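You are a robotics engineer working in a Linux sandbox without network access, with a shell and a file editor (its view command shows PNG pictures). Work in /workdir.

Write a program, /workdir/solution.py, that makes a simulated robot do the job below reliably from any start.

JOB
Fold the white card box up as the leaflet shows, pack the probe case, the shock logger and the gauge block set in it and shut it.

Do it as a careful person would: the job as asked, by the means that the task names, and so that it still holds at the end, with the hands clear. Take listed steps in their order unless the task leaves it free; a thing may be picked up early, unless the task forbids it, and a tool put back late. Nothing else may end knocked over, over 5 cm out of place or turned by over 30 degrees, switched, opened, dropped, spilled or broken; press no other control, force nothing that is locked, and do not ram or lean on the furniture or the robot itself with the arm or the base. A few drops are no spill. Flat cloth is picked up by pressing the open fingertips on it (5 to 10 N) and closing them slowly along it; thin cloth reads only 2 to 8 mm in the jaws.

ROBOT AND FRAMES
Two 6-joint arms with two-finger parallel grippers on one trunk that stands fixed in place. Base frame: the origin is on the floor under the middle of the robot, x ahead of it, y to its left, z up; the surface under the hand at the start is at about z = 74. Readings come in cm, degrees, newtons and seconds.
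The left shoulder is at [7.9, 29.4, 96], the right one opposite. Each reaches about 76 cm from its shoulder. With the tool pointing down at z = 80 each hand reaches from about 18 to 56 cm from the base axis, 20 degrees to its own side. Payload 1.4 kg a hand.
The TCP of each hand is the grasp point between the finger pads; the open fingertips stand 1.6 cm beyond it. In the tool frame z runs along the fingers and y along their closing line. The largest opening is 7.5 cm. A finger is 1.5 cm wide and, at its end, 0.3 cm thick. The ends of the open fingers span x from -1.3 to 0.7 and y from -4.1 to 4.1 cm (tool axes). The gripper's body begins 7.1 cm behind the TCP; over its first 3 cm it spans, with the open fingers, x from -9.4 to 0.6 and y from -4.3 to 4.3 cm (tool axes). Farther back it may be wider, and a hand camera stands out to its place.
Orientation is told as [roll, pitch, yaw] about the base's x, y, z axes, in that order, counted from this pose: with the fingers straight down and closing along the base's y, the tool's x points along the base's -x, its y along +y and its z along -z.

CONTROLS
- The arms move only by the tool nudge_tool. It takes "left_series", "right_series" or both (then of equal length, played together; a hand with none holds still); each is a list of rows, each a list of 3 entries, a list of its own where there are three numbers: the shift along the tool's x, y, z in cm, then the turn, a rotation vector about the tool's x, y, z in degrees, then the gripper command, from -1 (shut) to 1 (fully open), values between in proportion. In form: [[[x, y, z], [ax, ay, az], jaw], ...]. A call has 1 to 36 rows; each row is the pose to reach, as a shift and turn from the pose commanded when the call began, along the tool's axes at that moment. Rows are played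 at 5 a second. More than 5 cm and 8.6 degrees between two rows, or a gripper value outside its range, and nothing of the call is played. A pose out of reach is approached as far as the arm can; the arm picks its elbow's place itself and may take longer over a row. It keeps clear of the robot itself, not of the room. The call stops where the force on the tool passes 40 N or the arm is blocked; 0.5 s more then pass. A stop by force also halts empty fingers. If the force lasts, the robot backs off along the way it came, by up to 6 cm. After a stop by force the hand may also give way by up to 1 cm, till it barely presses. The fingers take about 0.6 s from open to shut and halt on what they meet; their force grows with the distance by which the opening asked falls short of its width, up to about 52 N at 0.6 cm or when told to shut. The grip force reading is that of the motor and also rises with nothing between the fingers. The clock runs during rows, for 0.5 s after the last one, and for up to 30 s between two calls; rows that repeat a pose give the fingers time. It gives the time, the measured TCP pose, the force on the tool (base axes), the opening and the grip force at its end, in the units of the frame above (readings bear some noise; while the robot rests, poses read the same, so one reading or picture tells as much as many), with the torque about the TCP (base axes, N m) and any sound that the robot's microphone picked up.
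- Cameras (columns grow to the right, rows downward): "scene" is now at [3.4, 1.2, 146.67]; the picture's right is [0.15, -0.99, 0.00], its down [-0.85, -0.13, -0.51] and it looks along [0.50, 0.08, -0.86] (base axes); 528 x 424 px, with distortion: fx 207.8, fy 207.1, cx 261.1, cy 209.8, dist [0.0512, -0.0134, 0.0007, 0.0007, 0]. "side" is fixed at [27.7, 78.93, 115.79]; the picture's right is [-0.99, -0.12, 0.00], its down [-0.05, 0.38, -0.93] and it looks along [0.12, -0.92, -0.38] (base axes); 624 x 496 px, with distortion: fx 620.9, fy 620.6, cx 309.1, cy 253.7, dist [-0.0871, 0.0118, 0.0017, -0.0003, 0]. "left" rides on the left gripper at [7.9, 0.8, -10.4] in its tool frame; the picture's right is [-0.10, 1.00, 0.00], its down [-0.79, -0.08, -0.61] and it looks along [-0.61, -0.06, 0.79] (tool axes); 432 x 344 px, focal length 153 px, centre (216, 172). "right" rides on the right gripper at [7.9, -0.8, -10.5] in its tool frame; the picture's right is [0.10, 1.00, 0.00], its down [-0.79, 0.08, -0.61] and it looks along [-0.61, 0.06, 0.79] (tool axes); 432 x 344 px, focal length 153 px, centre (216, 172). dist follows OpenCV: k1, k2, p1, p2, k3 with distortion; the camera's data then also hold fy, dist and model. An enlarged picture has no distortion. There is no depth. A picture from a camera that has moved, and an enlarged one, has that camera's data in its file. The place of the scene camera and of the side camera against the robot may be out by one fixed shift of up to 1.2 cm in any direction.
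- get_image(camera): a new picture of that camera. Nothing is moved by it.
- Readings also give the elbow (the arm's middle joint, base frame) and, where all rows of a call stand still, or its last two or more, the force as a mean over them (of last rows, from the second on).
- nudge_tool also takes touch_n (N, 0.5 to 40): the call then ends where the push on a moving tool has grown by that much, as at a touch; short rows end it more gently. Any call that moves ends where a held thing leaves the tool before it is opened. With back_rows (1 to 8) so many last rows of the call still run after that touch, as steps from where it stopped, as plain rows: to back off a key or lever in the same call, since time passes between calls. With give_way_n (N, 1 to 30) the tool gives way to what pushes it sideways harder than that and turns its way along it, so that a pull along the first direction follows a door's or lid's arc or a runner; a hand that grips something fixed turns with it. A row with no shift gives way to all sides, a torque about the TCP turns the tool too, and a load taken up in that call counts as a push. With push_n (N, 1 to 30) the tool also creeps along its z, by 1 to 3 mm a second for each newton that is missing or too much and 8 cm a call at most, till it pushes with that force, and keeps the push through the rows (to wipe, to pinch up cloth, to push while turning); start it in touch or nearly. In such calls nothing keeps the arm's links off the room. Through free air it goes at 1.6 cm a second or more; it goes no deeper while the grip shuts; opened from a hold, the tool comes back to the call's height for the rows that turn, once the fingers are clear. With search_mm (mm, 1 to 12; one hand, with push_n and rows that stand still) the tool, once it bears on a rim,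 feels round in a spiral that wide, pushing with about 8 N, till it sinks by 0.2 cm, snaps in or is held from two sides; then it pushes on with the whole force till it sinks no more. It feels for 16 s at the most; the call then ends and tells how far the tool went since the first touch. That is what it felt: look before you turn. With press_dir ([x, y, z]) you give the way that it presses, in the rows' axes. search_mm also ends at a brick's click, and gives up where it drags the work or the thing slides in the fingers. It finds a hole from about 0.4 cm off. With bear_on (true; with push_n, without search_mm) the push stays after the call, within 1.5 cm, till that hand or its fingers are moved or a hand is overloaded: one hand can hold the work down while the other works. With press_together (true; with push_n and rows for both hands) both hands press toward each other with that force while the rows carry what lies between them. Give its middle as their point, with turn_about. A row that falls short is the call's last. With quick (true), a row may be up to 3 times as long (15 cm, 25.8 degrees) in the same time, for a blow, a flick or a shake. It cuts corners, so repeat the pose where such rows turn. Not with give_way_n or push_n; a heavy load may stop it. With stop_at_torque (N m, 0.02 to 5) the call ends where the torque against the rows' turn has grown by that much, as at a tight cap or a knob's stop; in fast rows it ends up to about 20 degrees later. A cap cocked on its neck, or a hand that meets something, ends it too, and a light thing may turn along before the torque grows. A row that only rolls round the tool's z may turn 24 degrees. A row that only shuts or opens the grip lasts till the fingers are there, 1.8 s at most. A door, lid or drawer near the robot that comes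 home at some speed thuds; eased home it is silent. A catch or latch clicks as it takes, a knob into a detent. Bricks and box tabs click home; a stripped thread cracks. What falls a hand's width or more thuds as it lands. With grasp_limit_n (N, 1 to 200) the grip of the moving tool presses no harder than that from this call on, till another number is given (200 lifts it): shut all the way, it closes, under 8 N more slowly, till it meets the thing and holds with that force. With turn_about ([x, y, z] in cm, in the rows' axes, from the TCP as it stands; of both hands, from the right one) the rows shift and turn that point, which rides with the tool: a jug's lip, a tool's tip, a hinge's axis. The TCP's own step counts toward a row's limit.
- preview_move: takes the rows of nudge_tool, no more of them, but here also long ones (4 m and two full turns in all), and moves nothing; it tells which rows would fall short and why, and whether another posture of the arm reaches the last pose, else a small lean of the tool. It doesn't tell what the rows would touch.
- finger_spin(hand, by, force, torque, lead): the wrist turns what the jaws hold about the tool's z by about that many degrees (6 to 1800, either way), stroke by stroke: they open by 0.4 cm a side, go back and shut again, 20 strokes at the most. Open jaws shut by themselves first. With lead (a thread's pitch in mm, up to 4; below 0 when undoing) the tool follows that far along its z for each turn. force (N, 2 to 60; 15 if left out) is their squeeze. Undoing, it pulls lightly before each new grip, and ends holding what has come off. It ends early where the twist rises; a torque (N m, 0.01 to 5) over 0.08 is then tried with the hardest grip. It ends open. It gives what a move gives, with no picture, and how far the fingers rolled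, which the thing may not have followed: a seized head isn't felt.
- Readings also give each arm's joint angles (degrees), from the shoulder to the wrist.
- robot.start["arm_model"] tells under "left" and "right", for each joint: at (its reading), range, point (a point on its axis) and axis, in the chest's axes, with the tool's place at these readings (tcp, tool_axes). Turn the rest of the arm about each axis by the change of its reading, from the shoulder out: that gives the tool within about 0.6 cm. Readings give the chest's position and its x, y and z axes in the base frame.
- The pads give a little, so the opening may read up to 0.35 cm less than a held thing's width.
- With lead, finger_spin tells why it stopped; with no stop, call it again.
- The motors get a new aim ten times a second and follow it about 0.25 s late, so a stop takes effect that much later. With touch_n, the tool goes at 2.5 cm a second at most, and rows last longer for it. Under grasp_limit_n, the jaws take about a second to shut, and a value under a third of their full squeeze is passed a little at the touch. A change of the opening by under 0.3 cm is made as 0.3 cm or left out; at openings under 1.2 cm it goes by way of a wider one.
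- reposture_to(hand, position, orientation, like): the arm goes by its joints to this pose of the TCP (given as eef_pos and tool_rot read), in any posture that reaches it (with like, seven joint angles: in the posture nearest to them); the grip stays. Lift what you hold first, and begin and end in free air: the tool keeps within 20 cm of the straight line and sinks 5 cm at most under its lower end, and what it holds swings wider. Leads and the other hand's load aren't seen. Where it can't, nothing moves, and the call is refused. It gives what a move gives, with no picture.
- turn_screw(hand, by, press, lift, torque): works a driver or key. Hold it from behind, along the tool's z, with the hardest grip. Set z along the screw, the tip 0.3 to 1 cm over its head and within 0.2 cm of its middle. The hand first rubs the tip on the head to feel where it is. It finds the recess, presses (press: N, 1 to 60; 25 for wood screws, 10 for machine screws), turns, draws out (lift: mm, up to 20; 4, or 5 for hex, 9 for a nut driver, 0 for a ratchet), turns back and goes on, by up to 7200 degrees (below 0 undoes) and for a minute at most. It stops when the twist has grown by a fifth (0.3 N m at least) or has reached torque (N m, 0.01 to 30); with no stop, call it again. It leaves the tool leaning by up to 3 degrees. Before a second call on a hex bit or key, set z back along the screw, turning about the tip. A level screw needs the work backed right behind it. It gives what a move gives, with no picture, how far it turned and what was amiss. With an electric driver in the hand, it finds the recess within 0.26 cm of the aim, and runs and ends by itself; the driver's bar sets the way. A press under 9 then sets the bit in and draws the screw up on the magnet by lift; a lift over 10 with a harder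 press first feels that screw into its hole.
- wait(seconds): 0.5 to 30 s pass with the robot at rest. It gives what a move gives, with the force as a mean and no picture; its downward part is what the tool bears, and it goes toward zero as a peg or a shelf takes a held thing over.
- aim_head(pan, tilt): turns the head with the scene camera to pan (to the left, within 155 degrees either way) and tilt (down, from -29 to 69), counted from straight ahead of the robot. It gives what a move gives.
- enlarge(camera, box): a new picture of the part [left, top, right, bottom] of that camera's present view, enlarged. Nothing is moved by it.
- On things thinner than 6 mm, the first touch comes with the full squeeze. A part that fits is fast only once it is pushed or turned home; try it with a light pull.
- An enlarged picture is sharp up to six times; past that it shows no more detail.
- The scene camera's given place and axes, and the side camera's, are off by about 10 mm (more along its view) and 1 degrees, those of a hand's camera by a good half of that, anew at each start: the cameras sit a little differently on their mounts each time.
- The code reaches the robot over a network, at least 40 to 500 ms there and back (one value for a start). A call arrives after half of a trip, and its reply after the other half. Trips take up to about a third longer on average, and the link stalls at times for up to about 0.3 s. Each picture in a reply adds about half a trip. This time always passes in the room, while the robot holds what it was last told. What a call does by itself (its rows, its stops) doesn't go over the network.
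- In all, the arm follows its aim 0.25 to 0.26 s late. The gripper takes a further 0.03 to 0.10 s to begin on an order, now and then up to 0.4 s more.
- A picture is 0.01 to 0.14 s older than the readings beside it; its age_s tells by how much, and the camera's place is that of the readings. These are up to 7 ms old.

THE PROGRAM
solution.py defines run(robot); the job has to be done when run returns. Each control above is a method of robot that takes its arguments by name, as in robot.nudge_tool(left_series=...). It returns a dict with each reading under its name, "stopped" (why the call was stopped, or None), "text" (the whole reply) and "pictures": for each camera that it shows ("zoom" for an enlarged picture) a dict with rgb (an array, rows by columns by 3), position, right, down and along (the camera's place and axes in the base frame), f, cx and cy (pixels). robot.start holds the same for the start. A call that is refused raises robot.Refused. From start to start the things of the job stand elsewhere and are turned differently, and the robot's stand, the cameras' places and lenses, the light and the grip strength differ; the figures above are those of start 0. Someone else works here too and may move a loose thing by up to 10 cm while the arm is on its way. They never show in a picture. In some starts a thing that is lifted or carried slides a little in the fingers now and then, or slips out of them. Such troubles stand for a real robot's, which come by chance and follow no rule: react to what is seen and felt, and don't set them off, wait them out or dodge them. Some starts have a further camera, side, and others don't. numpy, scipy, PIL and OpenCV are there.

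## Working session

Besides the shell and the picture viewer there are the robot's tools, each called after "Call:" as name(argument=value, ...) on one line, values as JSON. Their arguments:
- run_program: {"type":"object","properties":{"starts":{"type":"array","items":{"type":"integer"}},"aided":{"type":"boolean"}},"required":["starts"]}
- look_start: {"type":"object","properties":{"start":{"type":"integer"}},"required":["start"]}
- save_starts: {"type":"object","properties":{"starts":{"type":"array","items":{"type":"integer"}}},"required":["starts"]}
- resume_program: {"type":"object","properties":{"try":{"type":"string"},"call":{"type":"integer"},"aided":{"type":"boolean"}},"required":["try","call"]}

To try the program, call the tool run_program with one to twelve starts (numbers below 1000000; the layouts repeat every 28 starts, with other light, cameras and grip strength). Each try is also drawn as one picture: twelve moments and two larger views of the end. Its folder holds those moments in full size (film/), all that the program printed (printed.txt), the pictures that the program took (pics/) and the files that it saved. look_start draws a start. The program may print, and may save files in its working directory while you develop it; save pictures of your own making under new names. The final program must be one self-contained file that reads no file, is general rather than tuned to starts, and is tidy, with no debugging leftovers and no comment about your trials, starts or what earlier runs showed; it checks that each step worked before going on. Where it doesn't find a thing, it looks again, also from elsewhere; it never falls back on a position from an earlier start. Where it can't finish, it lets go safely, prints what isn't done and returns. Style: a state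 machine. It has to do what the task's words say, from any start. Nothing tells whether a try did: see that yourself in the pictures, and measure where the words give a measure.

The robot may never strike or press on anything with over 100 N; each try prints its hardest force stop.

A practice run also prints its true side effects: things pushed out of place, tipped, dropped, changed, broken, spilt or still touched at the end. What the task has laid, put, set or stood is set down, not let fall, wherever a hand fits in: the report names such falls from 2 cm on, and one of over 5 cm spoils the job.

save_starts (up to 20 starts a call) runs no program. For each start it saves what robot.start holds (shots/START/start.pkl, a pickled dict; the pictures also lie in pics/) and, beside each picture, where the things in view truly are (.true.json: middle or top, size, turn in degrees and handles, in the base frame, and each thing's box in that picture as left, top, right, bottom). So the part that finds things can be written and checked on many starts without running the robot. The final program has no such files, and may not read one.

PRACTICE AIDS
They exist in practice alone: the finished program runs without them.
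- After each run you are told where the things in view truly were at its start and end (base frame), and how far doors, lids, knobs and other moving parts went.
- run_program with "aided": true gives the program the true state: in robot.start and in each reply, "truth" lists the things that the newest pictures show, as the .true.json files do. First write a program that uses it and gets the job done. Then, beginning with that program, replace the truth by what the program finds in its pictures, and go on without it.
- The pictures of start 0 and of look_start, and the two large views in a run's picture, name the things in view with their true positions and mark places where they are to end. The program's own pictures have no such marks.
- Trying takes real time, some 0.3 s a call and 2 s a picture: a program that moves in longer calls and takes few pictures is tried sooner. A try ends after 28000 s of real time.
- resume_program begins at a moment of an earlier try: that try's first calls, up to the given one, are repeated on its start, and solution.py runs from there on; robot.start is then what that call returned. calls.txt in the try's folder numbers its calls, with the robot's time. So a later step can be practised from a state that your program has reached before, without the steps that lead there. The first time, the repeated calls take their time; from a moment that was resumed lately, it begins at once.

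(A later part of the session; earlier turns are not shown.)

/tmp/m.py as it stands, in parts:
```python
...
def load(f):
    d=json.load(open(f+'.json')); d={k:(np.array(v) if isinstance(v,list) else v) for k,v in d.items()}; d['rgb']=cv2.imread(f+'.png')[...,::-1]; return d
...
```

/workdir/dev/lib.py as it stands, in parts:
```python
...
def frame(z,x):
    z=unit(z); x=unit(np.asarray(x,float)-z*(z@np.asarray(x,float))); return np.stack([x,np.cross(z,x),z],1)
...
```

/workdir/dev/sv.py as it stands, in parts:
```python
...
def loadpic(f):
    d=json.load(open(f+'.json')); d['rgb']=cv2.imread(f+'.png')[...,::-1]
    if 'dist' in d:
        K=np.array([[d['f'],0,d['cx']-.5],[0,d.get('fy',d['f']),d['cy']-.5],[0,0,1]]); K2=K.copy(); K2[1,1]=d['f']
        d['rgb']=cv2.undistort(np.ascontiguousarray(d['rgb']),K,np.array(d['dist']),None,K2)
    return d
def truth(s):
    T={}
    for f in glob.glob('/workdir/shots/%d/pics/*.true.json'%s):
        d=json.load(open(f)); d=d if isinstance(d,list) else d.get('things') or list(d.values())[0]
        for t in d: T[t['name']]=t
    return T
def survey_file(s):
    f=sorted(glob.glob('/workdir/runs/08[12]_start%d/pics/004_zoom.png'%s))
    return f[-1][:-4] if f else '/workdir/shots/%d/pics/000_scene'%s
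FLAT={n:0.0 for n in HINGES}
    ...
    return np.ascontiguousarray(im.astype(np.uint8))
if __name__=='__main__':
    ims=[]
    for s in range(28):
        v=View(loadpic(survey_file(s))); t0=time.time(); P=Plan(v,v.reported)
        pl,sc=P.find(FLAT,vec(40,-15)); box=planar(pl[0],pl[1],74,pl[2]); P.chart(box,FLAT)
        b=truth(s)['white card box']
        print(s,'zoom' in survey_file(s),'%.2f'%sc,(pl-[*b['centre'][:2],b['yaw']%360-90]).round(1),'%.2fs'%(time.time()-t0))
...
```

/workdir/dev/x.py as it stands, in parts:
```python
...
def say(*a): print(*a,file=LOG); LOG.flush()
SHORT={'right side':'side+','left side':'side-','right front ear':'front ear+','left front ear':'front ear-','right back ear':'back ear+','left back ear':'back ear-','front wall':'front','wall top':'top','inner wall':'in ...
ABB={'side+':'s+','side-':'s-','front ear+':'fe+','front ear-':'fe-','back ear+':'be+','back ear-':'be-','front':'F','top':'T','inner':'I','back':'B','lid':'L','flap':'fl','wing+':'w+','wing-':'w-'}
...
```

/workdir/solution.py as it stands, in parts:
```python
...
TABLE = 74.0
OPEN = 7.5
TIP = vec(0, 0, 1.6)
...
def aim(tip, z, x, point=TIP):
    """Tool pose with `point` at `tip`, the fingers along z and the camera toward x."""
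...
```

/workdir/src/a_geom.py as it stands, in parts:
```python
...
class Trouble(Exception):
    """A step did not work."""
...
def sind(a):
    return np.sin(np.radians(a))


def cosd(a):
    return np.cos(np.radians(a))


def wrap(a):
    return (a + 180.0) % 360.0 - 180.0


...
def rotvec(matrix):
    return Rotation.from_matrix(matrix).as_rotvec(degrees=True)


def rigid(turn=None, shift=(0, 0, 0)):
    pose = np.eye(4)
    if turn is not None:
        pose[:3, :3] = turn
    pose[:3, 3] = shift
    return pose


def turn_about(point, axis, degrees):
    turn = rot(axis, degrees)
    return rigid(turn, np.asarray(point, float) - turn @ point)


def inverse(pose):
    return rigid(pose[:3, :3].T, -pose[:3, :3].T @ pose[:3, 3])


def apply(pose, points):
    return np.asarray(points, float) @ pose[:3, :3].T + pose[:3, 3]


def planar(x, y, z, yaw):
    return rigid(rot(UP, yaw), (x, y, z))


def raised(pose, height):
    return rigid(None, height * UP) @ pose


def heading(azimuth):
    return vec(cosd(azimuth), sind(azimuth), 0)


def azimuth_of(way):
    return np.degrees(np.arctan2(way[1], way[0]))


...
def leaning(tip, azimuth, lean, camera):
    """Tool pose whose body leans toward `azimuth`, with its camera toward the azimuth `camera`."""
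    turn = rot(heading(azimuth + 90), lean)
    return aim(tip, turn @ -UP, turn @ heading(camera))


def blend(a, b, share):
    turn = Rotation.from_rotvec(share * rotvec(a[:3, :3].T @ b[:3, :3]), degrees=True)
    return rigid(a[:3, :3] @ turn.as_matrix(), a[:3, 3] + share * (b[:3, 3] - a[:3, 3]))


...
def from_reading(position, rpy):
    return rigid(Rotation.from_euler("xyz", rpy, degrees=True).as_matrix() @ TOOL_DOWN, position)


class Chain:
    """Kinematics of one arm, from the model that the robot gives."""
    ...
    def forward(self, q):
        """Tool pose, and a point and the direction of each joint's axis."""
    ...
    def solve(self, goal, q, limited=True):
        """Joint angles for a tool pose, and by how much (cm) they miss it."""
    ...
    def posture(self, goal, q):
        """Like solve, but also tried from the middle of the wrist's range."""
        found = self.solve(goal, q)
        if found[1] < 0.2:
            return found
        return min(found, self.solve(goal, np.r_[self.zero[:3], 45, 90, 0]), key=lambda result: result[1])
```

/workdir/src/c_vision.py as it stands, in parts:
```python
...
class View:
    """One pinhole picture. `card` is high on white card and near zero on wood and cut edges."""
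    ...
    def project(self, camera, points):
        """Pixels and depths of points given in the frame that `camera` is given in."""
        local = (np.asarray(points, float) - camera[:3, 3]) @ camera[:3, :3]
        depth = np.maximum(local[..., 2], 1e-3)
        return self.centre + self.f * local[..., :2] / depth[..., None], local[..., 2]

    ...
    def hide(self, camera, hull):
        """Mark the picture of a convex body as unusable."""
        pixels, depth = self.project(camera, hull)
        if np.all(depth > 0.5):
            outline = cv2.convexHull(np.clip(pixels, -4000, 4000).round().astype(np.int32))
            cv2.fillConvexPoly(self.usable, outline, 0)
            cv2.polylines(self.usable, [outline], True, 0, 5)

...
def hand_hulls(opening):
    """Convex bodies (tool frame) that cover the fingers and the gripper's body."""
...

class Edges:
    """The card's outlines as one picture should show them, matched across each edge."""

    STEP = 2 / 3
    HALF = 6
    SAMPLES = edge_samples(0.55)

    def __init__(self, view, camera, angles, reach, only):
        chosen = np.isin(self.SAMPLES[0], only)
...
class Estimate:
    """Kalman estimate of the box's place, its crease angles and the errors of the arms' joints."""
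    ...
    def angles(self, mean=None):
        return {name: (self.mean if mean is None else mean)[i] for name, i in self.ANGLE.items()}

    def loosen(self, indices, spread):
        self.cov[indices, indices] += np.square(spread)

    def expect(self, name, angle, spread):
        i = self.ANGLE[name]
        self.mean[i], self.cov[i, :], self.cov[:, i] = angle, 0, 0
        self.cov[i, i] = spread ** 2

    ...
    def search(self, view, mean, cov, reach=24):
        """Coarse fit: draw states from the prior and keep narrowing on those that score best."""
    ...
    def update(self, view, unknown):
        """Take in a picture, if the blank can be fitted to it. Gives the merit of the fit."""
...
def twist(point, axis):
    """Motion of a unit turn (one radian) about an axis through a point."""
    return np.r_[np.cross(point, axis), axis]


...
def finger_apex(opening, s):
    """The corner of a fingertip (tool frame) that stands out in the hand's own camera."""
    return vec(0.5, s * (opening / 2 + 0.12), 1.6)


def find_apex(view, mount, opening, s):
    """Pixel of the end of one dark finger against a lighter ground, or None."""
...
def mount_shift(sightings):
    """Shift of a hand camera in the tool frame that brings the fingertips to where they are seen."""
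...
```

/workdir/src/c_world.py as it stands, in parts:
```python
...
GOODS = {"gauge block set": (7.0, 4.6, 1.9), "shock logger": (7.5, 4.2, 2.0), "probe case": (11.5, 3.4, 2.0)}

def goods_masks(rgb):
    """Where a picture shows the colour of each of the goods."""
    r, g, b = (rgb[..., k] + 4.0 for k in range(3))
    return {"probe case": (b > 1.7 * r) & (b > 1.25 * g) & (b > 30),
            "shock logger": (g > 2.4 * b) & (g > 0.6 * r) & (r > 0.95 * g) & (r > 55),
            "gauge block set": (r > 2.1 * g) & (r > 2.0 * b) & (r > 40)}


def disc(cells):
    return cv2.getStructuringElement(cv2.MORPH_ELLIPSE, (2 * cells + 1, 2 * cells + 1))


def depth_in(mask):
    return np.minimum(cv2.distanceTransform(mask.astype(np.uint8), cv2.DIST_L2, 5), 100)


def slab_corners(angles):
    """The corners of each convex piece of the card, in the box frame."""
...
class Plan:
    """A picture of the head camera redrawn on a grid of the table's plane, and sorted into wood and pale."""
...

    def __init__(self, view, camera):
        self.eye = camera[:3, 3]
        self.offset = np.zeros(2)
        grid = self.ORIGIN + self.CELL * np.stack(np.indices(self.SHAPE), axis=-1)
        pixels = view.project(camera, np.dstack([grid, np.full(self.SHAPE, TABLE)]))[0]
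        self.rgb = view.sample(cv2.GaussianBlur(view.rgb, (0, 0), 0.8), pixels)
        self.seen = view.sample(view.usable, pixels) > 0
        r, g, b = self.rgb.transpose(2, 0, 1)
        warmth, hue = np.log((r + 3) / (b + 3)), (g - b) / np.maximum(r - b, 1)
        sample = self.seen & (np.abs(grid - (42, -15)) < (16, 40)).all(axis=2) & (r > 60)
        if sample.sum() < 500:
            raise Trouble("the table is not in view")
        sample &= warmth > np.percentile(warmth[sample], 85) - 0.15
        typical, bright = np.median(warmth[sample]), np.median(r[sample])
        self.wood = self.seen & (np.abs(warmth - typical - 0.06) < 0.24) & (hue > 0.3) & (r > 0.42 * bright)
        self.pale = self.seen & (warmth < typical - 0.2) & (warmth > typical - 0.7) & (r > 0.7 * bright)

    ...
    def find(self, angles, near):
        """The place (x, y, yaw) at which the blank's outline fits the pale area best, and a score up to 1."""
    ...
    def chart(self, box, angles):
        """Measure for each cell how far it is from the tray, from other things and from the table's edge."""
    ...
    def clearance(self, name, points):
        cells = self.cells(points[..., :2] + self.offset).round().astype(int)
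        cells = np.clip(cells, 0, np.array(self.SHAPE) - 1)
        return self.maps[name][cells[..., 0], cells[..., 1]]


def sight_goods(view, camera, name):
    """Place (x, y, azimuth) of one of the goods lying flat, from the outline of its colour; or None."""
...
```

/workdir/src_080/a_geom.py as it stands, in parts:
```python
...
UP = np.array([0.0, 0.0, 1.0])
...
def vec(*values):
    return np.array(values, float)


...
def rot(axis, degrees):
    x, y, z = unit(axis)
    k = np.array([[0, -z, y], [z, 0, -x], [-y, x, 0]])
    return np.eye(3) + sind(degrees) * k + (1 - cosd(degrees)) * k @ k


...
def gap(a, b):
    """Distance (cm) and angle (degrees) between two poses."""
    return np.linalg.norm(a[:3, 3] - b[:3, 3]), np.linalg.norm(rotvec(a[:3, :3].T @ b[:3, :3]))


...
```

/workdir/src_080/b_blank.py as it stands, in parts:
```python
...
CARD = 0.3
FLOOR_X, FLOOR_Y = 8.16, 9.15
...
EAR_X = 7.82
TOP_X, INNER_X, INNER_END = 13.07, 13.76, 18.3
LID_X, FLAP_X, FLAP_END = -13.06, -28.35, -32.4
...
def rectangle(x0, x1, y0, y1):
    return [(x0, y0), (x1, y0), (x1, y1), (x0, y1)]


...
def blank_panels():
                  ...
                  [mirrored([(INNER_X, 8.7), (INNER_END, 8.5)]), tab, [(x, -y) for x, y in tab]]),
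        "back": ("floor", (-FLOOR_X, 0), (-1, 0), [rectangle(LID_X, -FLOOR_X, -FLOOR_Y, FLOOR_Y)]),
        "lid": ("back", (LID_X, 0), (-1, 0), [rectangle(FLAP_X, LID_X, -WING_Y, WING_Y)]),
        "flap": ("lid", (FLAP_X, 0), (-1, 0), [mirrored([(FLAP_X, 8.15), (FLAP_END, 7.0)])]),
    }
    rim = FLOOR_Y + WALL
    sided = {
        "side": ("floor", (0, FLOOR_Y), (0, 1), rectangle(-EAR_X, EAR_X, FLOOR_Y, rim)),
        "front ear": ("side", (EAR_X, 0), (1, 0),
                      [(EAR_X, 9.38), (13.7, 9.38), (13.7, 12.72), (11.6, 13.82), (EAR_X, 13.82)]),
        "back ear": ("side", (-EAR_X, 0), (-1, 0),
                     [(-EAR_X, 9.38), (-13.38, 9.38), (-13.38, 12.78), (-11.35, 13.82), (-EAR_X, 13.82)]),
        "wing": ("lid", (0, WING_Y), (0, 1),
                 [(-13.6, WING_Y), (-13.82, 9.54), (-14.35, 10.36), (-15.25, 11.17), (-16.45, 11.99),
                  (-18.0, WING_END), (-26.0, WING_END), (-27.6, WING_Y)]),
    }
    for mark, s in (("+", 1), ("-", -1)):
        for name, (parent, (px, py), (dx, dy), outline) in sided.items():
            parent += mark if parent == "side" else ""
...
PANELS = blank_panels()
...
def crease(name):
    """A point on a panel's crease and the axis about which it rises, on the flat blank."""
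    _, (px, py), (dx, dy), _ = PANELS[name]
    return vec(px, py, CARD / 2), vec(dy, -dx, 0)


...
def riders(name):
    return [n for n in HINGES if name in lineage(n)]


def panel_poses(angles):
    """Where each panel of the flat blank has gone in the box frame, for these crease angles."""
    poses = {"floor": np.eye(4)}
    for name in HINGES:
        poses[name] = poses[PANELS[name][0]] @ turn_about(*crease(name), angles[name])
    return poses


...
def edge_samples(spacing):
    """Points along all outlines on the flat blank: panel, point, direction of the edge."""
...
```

View /tmp/a.png

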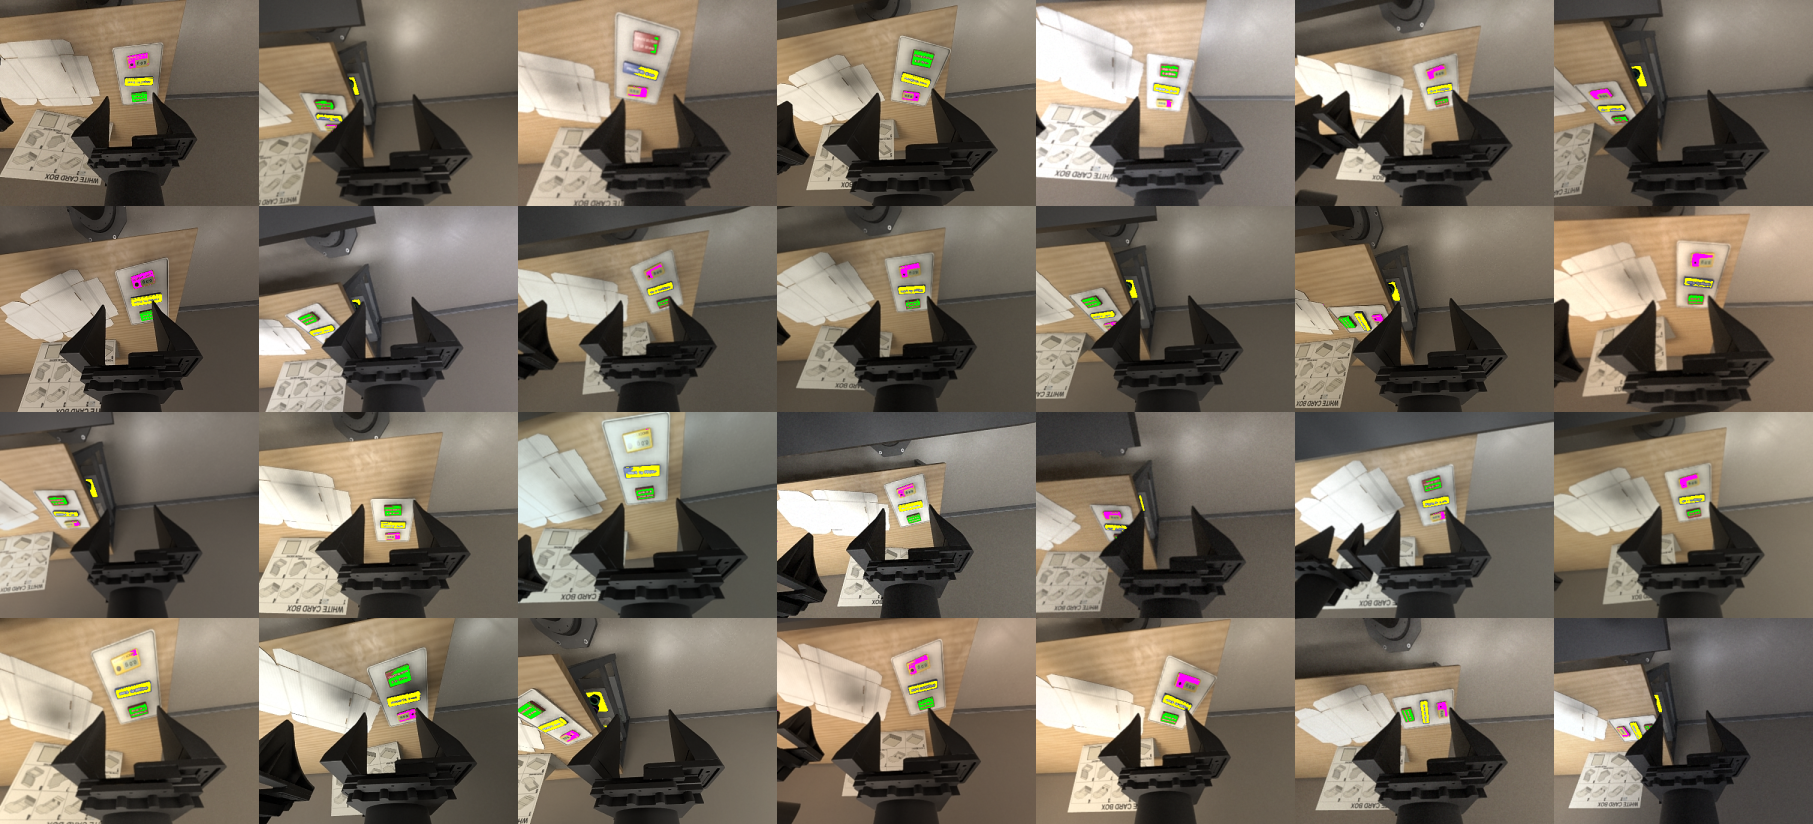

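```bash
cd /workdir; python3 - <<'E'
p='src/c_world.py'; s=open(p).read()
old=s[s.index("def goods_masks"):s.index("def disc")]
new='''def goods_masks(rgb):
    """Where a picture shows the colour of each of the goods, once its colour cast is taken out."""
    pixels = rgb[::3, ::3].reshape(-1, 3) + 1
    pixels = pixels[(pixels.min(axis=1) > 90) & (pixels.max(axis=1) < 250)]
    white = np.ones(3, np.float32)
    if len(pixels) > 100:
        warmth = np.log(pixels[:, 0] / pixels[:, 2])
        grey = pixels[np.abs(warmth - np.percentile(warmth[warmth > -0.2], 15)) < 0.06]
        white = np.median(grey / grey[:, 1:2], axis=0).astype(np.float32)
    hue, saturation, value = cv2.split(cv2.cvtColor(cv2.GaussianBlur(rgb, (0, 0), 0.6) / white, cv2.COLOR_RGB2HSV))
    strong = saturation * value > 16
    return {"gauge block set": strong & (np.abs(wrap(hue + 2)) < 14) & (saturation > 0.3),
            "shock logger": strong & (hue > 41) & (hue < 75) & (saturation > 0.3),
            "probe case": strong & (np.abs(hue - 220) < 22) & (saturation > 0.3)}


'''
open(p,'w').write(s.replace(old,new))
E
cat > /tmp/t.py <<'E'
exec(open('/workdir/dev/sv.py').read().split("if __name__")[0])
ims=[]
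for s in (2,16,21,4,13,19,24,25,26,3,0,7):
  for f in (survey_file(s),'/workdir/shots/%d/pics/000_left'%s):
    T=truth(s); v=View(loadpic(f)); M=goods_masks(v.rgb)
    c=v.project(v.reported,T['goods tray']['centre'] if 'goods tray' in T else T['probe case']['centre'])[0].astype(int)
    im=v.rgb[...,::-1].astype(np.uint8).copy(); im2=im.copy()
    for n,k in zip(GOODS,((0,255,0),(255,0,255),(0,255,255))): im2[M[n]]=k
    for a in (im,im2):
        a=np.pad(a,((90,90),(90,90),(0,0)))[c[1]+10:c[1]+170,c[0]+30:c[0]+150]; ims.append(a)
cv2.imwrite('/tmp/a.png',np.vstack([np.hstack(ims[i:i+16]) for i in range(0,48,16)]))
E
python3 /tmp/t.py
```

```text
(no output)
```

View /tmp/a.png

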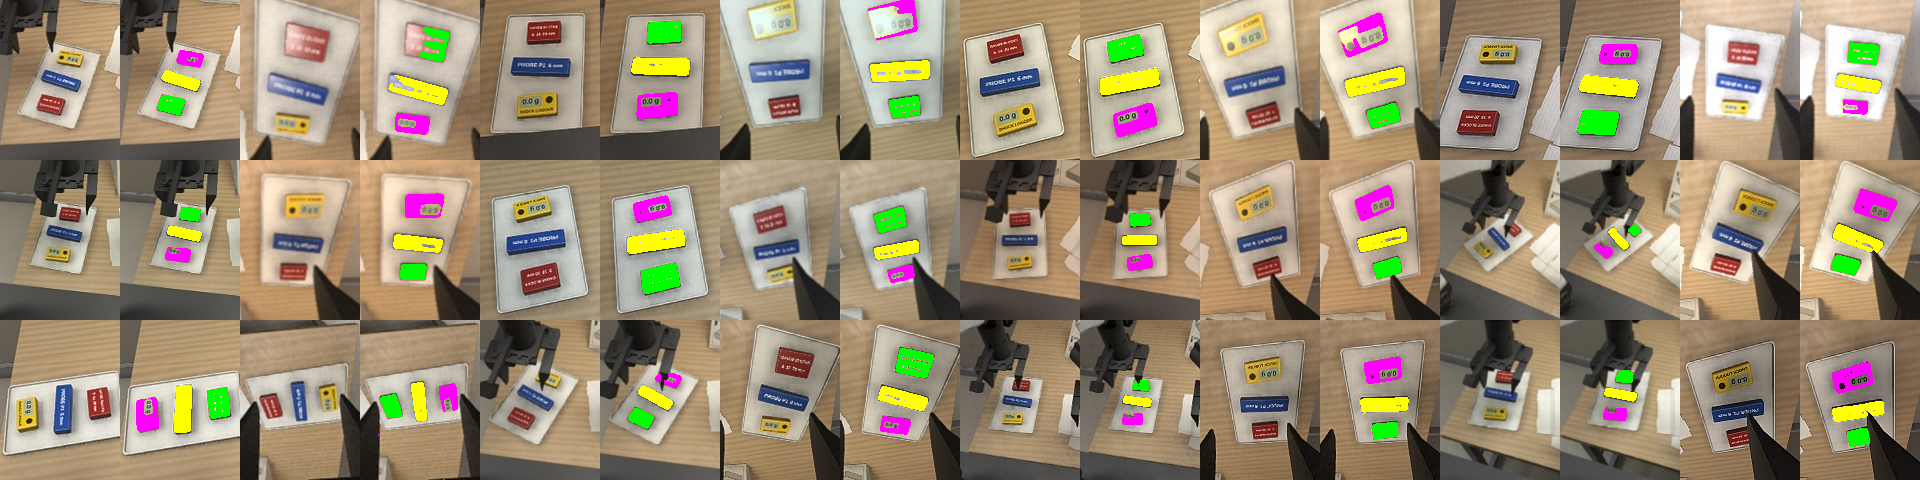

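```bash
cd /workdir; sed -i 's/(saturation > 0.3)/(saturation > 0.22)/g' src/c_world.py
cat > src/d_rig.py <<'E'


# ---------------------------------------------------------------- the robot

HANDS = ("left", "right")
OTHER = {"left": "right", "right": "left"}
PARKED = {"left": (22, 46, 100), "right": (18, -54, 100)}
GIVE = vec(0.75, 0.75, 0.72, 4.0, 4.0, 4.0)  # degrees that each soft joint yields to 1 N m


class Lost(Trouble):
    """The box is not where it was."""


class Arm:
    """What is known of one arm: its kinematics, its last command and its camera's mount."""

    def __init__(self, name, start):
        self.name = name
        chest = rigid(np.array(start["chest axes"]).T, start["chest position"])
        self.chain = Chain(start["arm_model"][name], chest)
        self.mount_shift = np.zeros(3)
        self.note(start)
        self.command, self.asked = self.pose, self.opening
        self.seen_at = self.q

    def note(self, reply):
        self.pose = from_reading(reply[self.name + "_eef_pos"], reply[self.name + "_tool_rot"])
        rough = np.array(reply[self.name + "_joint angles"])[Chain.JOINTS]
        self.q = self.chain.solve(self.pose, rough, limited=False)[0]
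        self.opening = reply[self.name + "_gripper_width"]
        self.grip = reply[self.name + "_finger_force"]
        self.force = np.array(reply.get(self.name + "_mean force", reply[self.name + "_wrist_force"]))


class Rig:
    """Moves the hands in the box's frame and keeps the estimate up to date from their cameras."""

    def __init__(self, robot):
        self.robot = robot
        self.arms = {hand: Arm(hand, robot.start) for hand in HANDS}
        self.estimate = Estimate()
        self.plan = None
        self.clicks = 0

    def call(self, control, **arguments):
        try:
            reply = getattr(self.robot, control)(**arguments)
        except self.robot.Refused as refusal:
            raise Trouble("the robot refused: %s" % refusal) from refusal
        if "left_eef_pos" in reply:
            for arm in self.arms.values():
                arm.note(reply)
        self.clicks += sum(sounds.count("click") for sounds in re.findall(r"heard:(.*)", reply["text"]))
        return reply

    def wait(self, seconds):
        self.call("wait", seconds=seconds)

    def box(self):
        return self.estimate.box()

    def angle(self, name):
        return self.estimate.angles()[name]

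    def error(self, hand):
        return self.estimate.mean[Estimate.ERROR[hand]]

    def tool(self, hand):
        """True pose of a tool in the base frame."""
        arm = self.arms[hand]
        return arm.chain.forward(arm.q + self.error(hand))[0]

    def local(self, hand):
        return inverse(self.box()) @ self.tool(hand)

    def bearing(self, hand, point):
        """Azimuth and distance from a point to an arm's base, in the box frame."""
        way = apply(inverse(self.box()), self.arms[hand].chain.points[0]) - point
        return azimuth_of(way), np.hypot(way[0], way[1])

    # -- seeing

    def hand_view(self, hand, picture):
        arm, other, view = self.arms[hand], self.arms[OTHER[hand]], View(picture)
        view.source = hand
        view.mount = rigid(None, arm.mount_shift) @ inverse(arm.pose) @ view.reported
        view.camera = self.tool(hand) @ view.mount
        for hull in hand_hulls(arm.opening):
            view.hide(view.mount, hull)
        for hull in hand_hulls(other.opening) + WRIST_HULLS:
            view.hide(view.camera, apply(self.tool(other.name), hull))
        q = arm.q

        def locate(error):
            tool, points, axes = arm.chain.forward(q + error)
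            return tool @ view.mount, np.radians([twist(p, a) for p, a in zip(points, axes)])

        view.locate = locate
        return view

    def picture(self, hand):
        return self.hand_view(hand, self.call("get_image", camera=hand)["pictures"][hand])

    def overview(self):
        """The whole work place through the head camera, with both arms out of the way."""
        self.park(*HANDS)
        self.call("aim_head", pan=-5, tilt=58)
        view = View(self.call("get_image", camera="scene")["pictures"]["scene"])
        pixels = view.project(view.reported, [(x, y, TABLE) for x in (18, 72) for y in (-58, 42)])[0]
        pixels = np.clip(pixels, 0, view.light.shape[::-1]).astype(int)
        box = [*pixels.min(axis=0).tolist(), *pixels.max(axis=0).tolist()]
        return View(self.call("enlarge", camera="scene", box=box)["pictures"]["zoom"])

    def calibrate(self, hand):
        """Find where a hand's camera sits from the fingertips in its own picture."""
        arm, sightings = self.arms[hand], []
        view = self.hand_view(hand, self.call("enlarge", camera=hand, box=[136, 96, 296, 224])["pictures"]["zoom"])
        for s in (1, -1):
            pixel = find_apex(view, view.mount, arm.opening, s)
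            if pixel is None:
                return False
            sightings.append((view, view.mount, finger_apex(arm.opening, s), pixel))
        shift, misfit = mount_shift(sightings)
        if misfit < 0.08:
            arm.mount_shift = arm.mount_shift + shift
        return misfit < 0.08

    def glance(self, hand, unknown=None):
        """Fit the blank to a new picture. `unknown` gives bounds for creases that may be anywhere."""
        estimate, arm = self.estimate, self.arms[hand]
        view = self.picture(hand)
        travel = np.abs(arm.q - arm.seen_at).max()
        estimate.loosen(Estimate.ERROR[hand], Estimate.JOINT_ERROR * min(0.3, 0.08 + travel / 200))
        arm.seen_at = arm.q
        return estimate.update(view, unknown or {})

    def look(self, hand, unknown=None):
        """Like glance, but the blank has to be found."""
        if self.glance(hand, unknown)[0] < 0.3:
            raise Lost("the box is not where it was")

    def disturb(self, shift, turn):
        """The box may have slid by about so much."""
        self.estimate.slack = np.hypot(self.estimate.slack, [shift, shift, turn])

    # -- moving

    def order(self, hand, pose, force=None, point=TIP):
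        """The pose to command for a true pose (base frame) at which `point` pushes with `force`."""
        arm = self.arms[hand]
        q, miss = arm.chain.posture(pose, arm.q)
        if miss > 1.5:
            raise Trouble("the %s hand cannot reach %s" % (hand, pose[:3, 3].round()))
        _, points, axes = arm.chain.forward(q)
        if force is not None:
            q = q + GIVE * (np.cross(axes, apply(pose, point) - points) @ force) / 100
        return arm.chain.forward(np.clip(q - self.error(hand), *arm.chain.limits.T))[0]

    def play(self, rows, carrying=False, **options):
        """Play rows of (commanded pose, opening) for one or both hands. True if all were reached.

        A stop also takes the push from a hand that holds the work, so that is taken up again. So are
        the rows, if it was only card that slipped from between the fingers."""
        idle, whole = [hand for hand in HANDS if hand not in rows], True
        for _ in range(12):
            count = max(len(series) for series in rows.values())
            rows = {hand: series + series[-1:] * (count - len(series)) for hand, series in rows.items()}
            arguments = {}
            for hand, series in rows.items():
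                back = inverse(self.arms[hand].command)
                arguments[hand + "_series"] = [
                    [(back @ pose)[:3, 3].tolist(), rotvec((back @ pose)[:3, :3]).tolist(),
                     float(np.clip(2 * opening / OPEN - 1, -1, 1))] for pose, opening in series[:36]]
            reply = self.call("nudge_tool", **arguments, **options)
            halt = re.search(r"stopped in row (\d+)", reply["text"])
            done = int(halt.group(1)) if halt else min(count, 36)
            for hand, series in rows.items():
                self.arms[hand].command, self.arms[hand].asked = series[min(done, count) - 1]
            wanted = {hand: [(arm.command, arm.asked)] for hand, arm in self.arms.items()}
            fell_short = [hand for hand in HANDS if hand + " hand out of reach" in reply["text"]]
            for hand in HANDS if reply["stopped"] else fell_short:
                self.arms[hand].command = self.arms[hand].pose
            if fell_short or reply["stopped"] and (carrying or "left the tool" not in reply["text"]):
                if not (whole and idle and reply["stopped"]):
                    return False
                rows, whole = {hand: self.rows(hand, wanted[hand], 4.0) for hand in idle}, False
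            elif reply["stopped"]:
                rows = {hand: self.rows(hand, wanted[hand] + rows.get(hand, [])[done:], 4.0) for hand in HANDS}
            elif done < count:
                rows = {hand: series[done:] for hand, series in rows.items()}
            else:
                return whole
        return False

    def rows(self, hand, waypoints, step):
        """Short rows along straight lines through (commanded pose, opening) waypoints."""
        arm, series = self.arms[hand], []
        last, width = arm.command, arm.asked
        for pose, opening in waypoints:
            opening = width if opening is None else opening
            distance, angle = gap(last, pose)
            count = int(max(1, np.ceil(distance / step), np.ceil(angle / min(8.0, 4 * step))))
            series += [(blend(last, pose, k / count), width + (opening - width) * k / count)
                       for k in range(1, count + 1)]
            last, width = pose, opening
        return series

    def move(self, hand, stops, step=3.0, **options):
        """Move through stops of (true pose in the box frame, opening[, force, point that pushes])."""
        return self.move_both({hand: stops}, step, **options)

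    def move_both(self, stops, step=3.0, **options):
        box, rows = self.box(), {}
        for hand, series in stops.items():
            waypoints = [(self.order(hand, box @ pose, *([box[:3, :3] @ load[0], *load[1:]] if load else [])), opening)
                         for pose, opening, *load in series]
            rows[hand] = self.rows(hand, waypoints, step)
        return self.play(rows, **options)

    def journey(self, hand, goal, opening, height):
        """Rows up to a height, across and down to a pose (base frame), the wrist turning as its joints can."""
        arm, goal = self.arms[hand], self.order(hand, goal)
        start, end = (raised(pose, max(0.0, TABLE + height - apply(pose, TIP)[2])) for pose in (arm.pose, goal))
        if gap(start, end)[0] < 6 and gap(start, end)[1] < 30:
            return self.rows(hand, [(goal, opening)], 3.0)
        first = arm.chain.posture(start, arm.q)[0]
        last = arm.chain.posture(end, first)[0]
        waypoints = []
        for share in np.linspace(0, 1, 2 + int(np.abs(last - first).max() / 25)):
            q = first + share * (last - first)
            pose = rigid(arm.chain.forward(q)[0][:3, :3], start[:3, 3] + share * (end - start)[:3, 3])
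            q = np.clip(arm.chain.solve(pose, q)[0], *(arm.chain.limits + (2, -2)).T)
            waypoints.append((arm.chain.forward(q)[0], opening if share else None))
        return self.rows(hand, waypoints + [(goal, opening)], 4.0)

    def travel(self, hand, pose, opening, height=11.0):
        """Go through free air to a pose in the box frame, and come to rest there."""
        if not self.play({hand: self.journey(hand, self.box() @ pose, opening, height)}, grasp_limit_n=200):
            raise Trouble("the %s hand was held up on its way" % hand)
        self.trim(hand)

    def park(self, *hands):
        goals = {hand: aim(PARKED[hand], -UP, (-1, 0, 0)) for hand in hands}
        rows = {hand: self.journey(hand, goal, OPEN, 20.0) for hand, goal in goals.items()
                if gap(self.tool(hand), goal)[0] > 4}
        if rows and not self.play(rows, grasp_limit_n=200):
            raise Trouble("a hand was held up on its way back")

    def let_go(self, hand, opening=None, height=8.0):
        """Take the load off a hand, open it and lift it."""
        pose, opening = self.local(hand), opening or self.arms[hand].opening
        self.move(hand, [(pose, opening)] * 3 + [(raised(pose, height), opening)], 2.0, grasp_limit_n=200)

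    def trim(self, hand):
        """In free air the arm rests close to its command: take that for the command."""
        arm = self.arms[hand]
        lag = arm.chain.solve(arm.command, arm.q, limited=False)[0] - arm.q
        arm.command = arm.chain.forward(arm.q + np.clip(lag, -0.2, 0.2))[0]

    def reaches(self, hand, poses, margin=4.0):
        """Whether an arm can take these poses (base frame) with its joints off their ends."""
        chain, q = self.arms[hand].chain, self.arms[hand].q
        for pose in poses:
            q, miss = chain.posture(pose, q)
            if miss > 0.2 or np.abs(q[:, None] - chain.limits).min() < margin or q[2] < 20:
                return False
        return True
E
python3 - <<'E'
p='/workdir/src/c_vision.py'; s=open(p).read()
s=s.replace('''class Edges:''','''WRIST_HULLS = [np.array([(x, y, z) for x in xs for y in (-half, half) for z in zs])
               for xs, half, zs in (((-8, 0), 4, (-9, -24)), ((0, 10), 2, (-10.5, -14)))]


class Edges:''')
open(p,'w').write(s)
E
cat > /tmp/t.py <<'E'
import pickle,numpy as np
for f in ('a_geom',): exec(open('/workdir/src/%s.py'%f).read())
st=pickle.load(open('/workdir/shots/0/start.pkl','rb'))
c=Chain(st['arm_model']['left'],rigid(np.array(st['chest axes']).T,st['chest position']))
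np.set_printoptions(precision=1,suppress=True)
print(c.zero,c.limits.T,c.points)
for r in (30,40,46,50,52,54):
  for z in (75,86):
    q,m=c.posture(leaning(vec(6+r,30,z),180,0,180),c.zero); print(r,z,q,round(m,1))
E
python3 /tmp/t.py
```

```text
[16.3 13.7 87.5 79.  90.2 16.3] [[-148.  -88.    2.  -88.    2. -118.]
 [ 173.  118.  175.   88.  178.  118.]] [[  6.   30.   91.9]
 [  8.   29.4  96. ]
 [ 13.9  27.7 121.6]
 [ 38.1  20.6 122.8]
 [ 41.9  19.5 115.4]
 [ 38.1  20.6 111.9]]
30 75 [ -0.   32.7 115.2  32.1  90.   -0. ] 0.0
30 86 [ -0.   19.7 105.5  54.8  90.   -0. ] 0.0
40 75 [-0.  50.3 82.5 47.2 90.  -0. ] 0.0
40 86 [-0.  41.5 71.7 66.8 90.  -0. ] 0.0
46 75 [-0.  65.2 53.3 61.5 90.  -0. ] 0.0
46 86 [-0.  62.2 33.9 83.9 90.  -0. ] 0.0
50 75 [-0.  90.9  2.  87.2 90.  -0. ] 1.0
50 86 [-0.  78.7  2.  88.  90.  -0. ] 2.6
52 75 [-0.  89.2  5.3 84.7 90.  -0. ] 3.1
52 86 [-0.  79.2  2.  88.  90.  -0. ] 3.6
54 75 [-0.  90.3  3.1 85.2 90.  -0. ] 4.8
54 86 [-0.  79.7  2.  88.  90.  -0. ] 4.9
```

```bash
cd /workdir; cat > src/e_fold.py <<'E'


# ---------------------------------------------------------------- flaps that lie flat

class Straddle:
    """The right hand across a crease: one fingertip pins the card, the other works on the flap."""

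    # Place along the crease, width of the flap, side of the camera, pitch, room inside the crease.
    FLAPS = {"side": (-2.5, 4.9, (-1, 0, 0), 0, 5.2), "wing": (-22, 4.07, (-1, 0, 0), 0, 5.2),
             "top": (1.5, 5.23, (0, 1, 0), 10, 3.8), "flap": (3, 4.05, (0, 1, 0), 0, 5.2)}
    PRESS = 18.0

    def __init__(self, rig, name):
        self.rig, self.name, self.arm = rig, name, rig.arms["right"]
        along, self.width, across, self.pitch, self.room = self.FLAPS[name.rstrip("+-")]
        self.out, self.across = vec(*PANELS[name][2], 0), vec(*across)
        self.origin = crease(name)[0] * (1, 1, 0) + along * np.abs(self.across)
        self.outer = np.sign(np.cross(-UP, self.across) @ self.out)

    def pose(self, inset, height, roll, opening):
        tip = self.origin - inset * self.out + (height + 0.2 * sind(max(roll, 0)) + 0.55 * sind(self.pitch)) * UP
        down = sind(roll) * self.out - cosd(roll) * UP
        return aim(tip, cosd(self.pitch) * down - sind(self.pitch) * self.across, self.across,
                   vec(0, -self.outer * opening / 2, 1.6))

    def extremes(self):
        return [("right", self.pose(OPEN - self.width - 0.7, CARD, -2.3, OPEN), OPEN),
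                ("right", self.pose(3.0, CARD, 34, 5.0), 5.0)]

    def pinned(self, inset, roll, opening, jaw, share=0.0):
        """A stop that presses the inner tip down; `share` of the load goes to the outer one."""
        point = vec(0, self.outer * opening * (share - 0.5), 1.6)
        return self.pose(inset, CARD, roll, opening), jaw, -self.PRESS * UP, point

    def inset(self):
        tip = vec(0, -self.outer * self.arm.opening / 2, 1.6)
        return (self.origin - apply(self.rig.local("right"), tip)) @ self.out

    def angle(self):
        """How steeply the flap stands, from its crease to its edge."""
        poses = panel_poses(self.rig.estimate.angles())
        last = "inner" if self.name == "top" else self.name
        edge = apply(inverse(poses[PANELS[self.name][0]]) @ poses[last],
                     self.origin + self.width * self.out + CARD / 2 * UP) - self.origin
        return max(np.degrees(np.arctan2(edge[2] - CARD / 2, edge @ self.out)), 0.0)

    def hover(self, bounds=None):
        self.rig.travel("right", self.pose(min(6.0, self.room), 7.5, 0, OPEN), OPEN, 7.5)
        self.rig.look("right", bounds and {self.name: bounds})

    def stroke(self, least):
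        """Straddle the flap, squeeze it down to the opening `least` and roll about the inner tip, once."""
        rig, angle = self.rig, self.angle()
        flat = angle < 4
        reach = self.width * cosd(angle)
        inset = min(4.4, self.room, OPEN - reach - (0.7 if flat else 1.1))
        start = -2.3 if angle < 20 else 0.0
        end, squeeze = (25.0, 18.0) if flat else (38.0, 11.0)
        above = self.pose(inset, 0.8 + self.width * sind(angle), start, OPEN)
        rig.move("right", [(raised(above, 2), OPEN), (above, OPEN)], 2.0)
        rig.trim("right")
        rig.look("right")
        down = self.pinned(inset, start, OPEN, OPEN, 0.25 * flat)
        rig.move("right", [(self.pose(inset, CARD, start, OPEN), OPEN), down], 0.8)
        inset = self.inset()
        span = inset + reach
        first = least and least + 0.7
        stops = [(down[0], first, *down[2:]), self.pinned(inset, start, first or span, first, 0.25 * flat)]
        for roll in np.linspace(start, end, int((end - start) / 7.5) + 2)[1:]:
            jaw = np.interp(roll, (start, end), (first, least))
            stops.append(self.pinned(inset, roll, jaw or span - 1.5 * (roll / 38) ** 2, jaw))
        whole = rig.move("right", stops + stops[-1:], 3.0, grasp_limit_n=squeeze)
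        if whole and not least and angle > 18 and self.arm.opening > 1:
            inset = self.inset()
            rig.move("right", [self.pinned(inset, end, opening, 0) for opening in (3.5, 2.5) + (1.5,) * 5],
                     3.0, grasp_limit_n=30)
        inset, opening = self.inset(), self.arm.opening
        rig.move("right", [(self.pose(inset, 0.6, end, opening), opening)] * 2
                 + [(self.pose(inset, 0.9, end, OPEN), OPEN)] * 3
                 + [(self.pose(inset + 1.5, 5.0, end * 0.7, OPEN), OPEN)], 3.0)
        rig.disturb(0.7, 2.0)

    def fold(self, goal, least=0.0):
        """Stroke after stroke, until the flap stays at an angle."""
        self.hover()
        for _ in range(10):
            if self.angle() >= goal:
                return
            first = self.angle()
            self.stroke(least)
            self.hover((max(0, first - 9), 111))
        raise Trouble("the %s does not rise" % self.name)

    def overbend(self, crush, dwell):
        """Push a steep flap over and hold it hard there, so that it springs back to upright only."""
        rig, radius, first = self.rig, self.width - 1.0, self.angle()

        def pushing(angle, force=0.0, slant=0.0, off=0.0):
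            roll = np.interp(angle, (80, 125), (0, 6))
            reach, height = (radius * vec(cosd(angle), sind(angle)) + (off + CARD / 2) * vec(sind(angle), -cosd(angle))
                             - OPEN * vec(cosd(roll), sind(roll)))
            return (self.pose(-reach, height + CARD / 2 - 0.2 * sind(roll), roll, OPEN), OPEN,
                    -force * (cosd(slant) * UP + sind(slant) * self.out), vec(0, self.outer * OPEN / 2, 1.6))

        start = pushing(first, off=1.2)[0]
        rig.travel("right", raised(start, 2), OPEN, 7.5)
        rig.look("right")
        rig.move("right", [(start, OPEN)] + [pushing(angle, 3 * (angle - first) / (135 - first), 180 - angle)
                                             for angle in np.linspace(first, 135, 6)], 0.7)
        for stop in crush:
            rig.move("right", [pushing(*stop)] * 2, 0.6)
        DBG("crushed")
        rig.wait(dwell)
        rig.move("right", [pushing(angle) for angle in (135, 120, 100, 80)] + [(raised(pushing(70)[0], 4), OPEN)], 1.0)
        rig.disturb(0.3, 1.0)
        self.hover((57, 114))


# ---------------------------------------------------------------- holding the work

def on_card(x, azimuth, lean):
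    return leaning(vec(x, 0, CARD), azimuth, lean, azimuth)


def hold(rig, hand, pose, force):
    """Press both fingertips on the card."""
    rig.travel(hand, raised(pose, 7), 6.0)
    rig.look(hand)
    rig.travel(hand, raised(pose, 1.5), 6.0, 0)
    rig.look(hand)
    rig.move(hand, [(pose, 6.0), (pose, 6.0, -force * UP)], 0.8)
    if apply(rig.local(hand), TIP)[2] > 1.6:
        raise Trouble("the %s hand did not get down on the card" % hand)


def across_front(spot, lean, pitch, point=TIP, along=2.5):
    """Tool pose that closes across the front wall, with `point` at a spot (x, z) of its section."""
    turn = rot((0, 1, 0), lean) @ rot((-1, 0, 0), pitch)
    return aim(vec(spot[0], along, spot[1]), turn @ -UP, turn @ vec(0, 1, 0), point)


def on_front(height):
    return across_front((7.8, height), 0, 25, along=0)


def grip_front(rig):
    """Take the finished front wall between the left fingers."""
    rig.travel("left", on_front(7), 4.5)
    rig.look("left")
    rig.move("left", [(on_front(2), 4.5)] * 2 + [(on_front(2), 0)] * 3 + [(on_front(2), 0, -6 * UP)], 1.5)
    rig.disturb(0.4, 2)
    if not 0.5 < rig.arms["left"].opening < 1.4:
        raise Trouble("the front wall is not in the grip")


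# ---------------------------------------------------------------- ears

# For each ear: its angle, the camera's azimuth and the tool's lean (slopes in x and y).
EAR_ATTITUDES = {
    "front ear+": ((0, -12, 0.55, 0.25), (35, -35, 0.6, 0.0), (85, 5, 0.95, 0.05), (115, 20, 0.8, 0.0),
                   (155, 25, 0.45, -0.15)),
    "front ear-": ((0, 18, 0.85, 0.0), (40, 45, 0.8, 0.35), (90, 0, 0.95, 0.1), (115, -20, 0.85, 0.2),
                   (155, -25, 0.55, 0.35)),
    "back ear+": ((0, 15, -0.05, 0.25), (45, 45, -0.2, 0.2), (90, 88, -0.3, 0.0), (120, 80, -0.3, -0.12),
                  (155, 70, -0.25, -0.15)),
    "back ear-": ((0, 170, -0.3, -0.2), (45, 135, -0.4, 0.05), (90, 90, -0.3, 0.2), (120, 60, -0.2, 0.25),
                  (155, 30, -0.1, 0.28)),
}


def blade_contact(turn, direction, dip):
    """The point of the shut fingers, from their tip, that leads in a direction, up to a height above it."""
    t = np.linspace(0, 4, 17)
    edges = [np.c_[x, s * y, -t] for x, y in ((0.6 + 0 * t, 0.27 + 0.155 * t), (-0.55 - 0.93 * t, 0.3 + 0 * t))
             for s in (1, -1)]
    points = np.vstack(edges) @ turn.T
    points = points[points[:, 2] <= dip]
    lead = points @ direction
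    weights = np.exp((lead - lead.max()) / 0.15)
    middle = weights @ points / weights.sum()
    return middle + direction * (lead.max() - middle @ direction)


def at_ear(rig, name, angle, clearance=0.0):
    """Pose of the shut fingers low against the outer face of an ear that stands at an angle."""
    end, side = np.sign(PANELS[name][1][0]), 1 if name.endswith("+") else -1
    ear = panel_poses({**rig.estimate.angles(), name: angle})[name]
    rows = np.array(EAR_ATTITUDES[name], float)
    camera, *lean = (np.interp(angle, rows[:, 0], column) for column in rows.T[1:])
    attitude = aim(np.zeros(3), -vec(*lean, 1), heading(camera))
    spot = apply(ear, vec(end * (EAR_X + 4.5), side * (FLOOR_Y + 1.15), -clearance))
    return rigid(None, spot - blade_contact(attitude[:3, :3], ear[:3, 2], 1.2) * (1, 1, 0)) @ attitude


def fold_ear(rig, hand, name, final):
    """Sweep an ear of a standing side inward, and let it set well past square."""
    def pose(angle, clearance=0.0):
        return at_ear(rig, name, angle, clearance)

    rig.travel(hand, raised(pose(rig.angle(name), 1.2), 6), 0, 8)
    rig.look(hand)
    first = rig.angle(name)
    sweep = [(pose(angle), 0) for angle in np.arange(final, first, -12)[::-1]]
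    rig.move(hand, [(raised(pose(first, 1.2), 4), 0), (pose(first, 1.2), 0)] + sweep + [(pose(final, -0.4), 0)], 1.2)
    DBG(name)
    rig.wait(12)
    rig.move(hand, [(pose(angle), 0) for angle in (125, 105, 90, 78)] + [(raised(pose(75), 7), 0)], 1.5)
    rig.disturb(0.3, 1)
    rig.look(hand, {name: (-15, 111)})


# ---------------------------------------------------------------- the front wall

# Angles of the front wall, its top and the inner wall, and the push on that.
LIFT = ((25, 8, 45, 2), (45, 10, 48, 2), (65, 12, 50, 2), (85, 14, 52, 2.5), (94, 20, 58, 3.5), (94, 28, 64, 4))
# The same angles, the tool's lean, the play behind the front wall, the push and the backing force.
ROLL = ((75, 35, 12, 45, 1, 0, 0), (90, 42, 14, 45, 1, 2, 0), (91, 58, 26, 45, 0.6, 3, 0), (91, 68, 32, 42, 0.2, 4, 1),
        (90, 75, 40, 36, 0, 4, 2), (90, 80, 50, 30, 0, 4, 4), (90, 83, 62, 22, 0, 4, 5), (90, 85, 75, 12, 0, 4, 6))


def on_inner(rig, front, top, inner, radius, off=0.0):
    """Place (x, z) on the inner wall's outer face, and the way that a push there goes."""
    pose = panel_poses({**rig.estimate.angles(), "front": front, "top": top, "inner": inner})["inner"]
    return apply(pose, vec(INNER_X + radius, 0, -off))[[0, 2]], pose[:3, 2]


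def watch_front(rig, unknown=None):
    rig.travel("left", across_front((14, 11), 20, 20), OPEN, 0)
    rig.look("left", unknown)


def lift_front(rig):
    """Push the front wall up by its raised inner wall, and bend that level."""
    def stop(spot, push=np.zeros(3)):
        return across_front(spot, 45, 20), 0, push

    rig.travel("left", stop((20.5, 8))[0], 0)
    rig.look("left")
    rig.move("left", [stop((20, 3.5))])
    rig.trim("left")
    rig.move("left", [stop((19, 1.3)), stop((16.8, 1.3), vec(-1, 0, 0.7)), stop((15.4, 2.6), vec(-1.5, 0, 1))], 0.8)
    for *angles, force in LIFT:
        spot, way = on_inner(rig, *angles, 3.2, 0.25)
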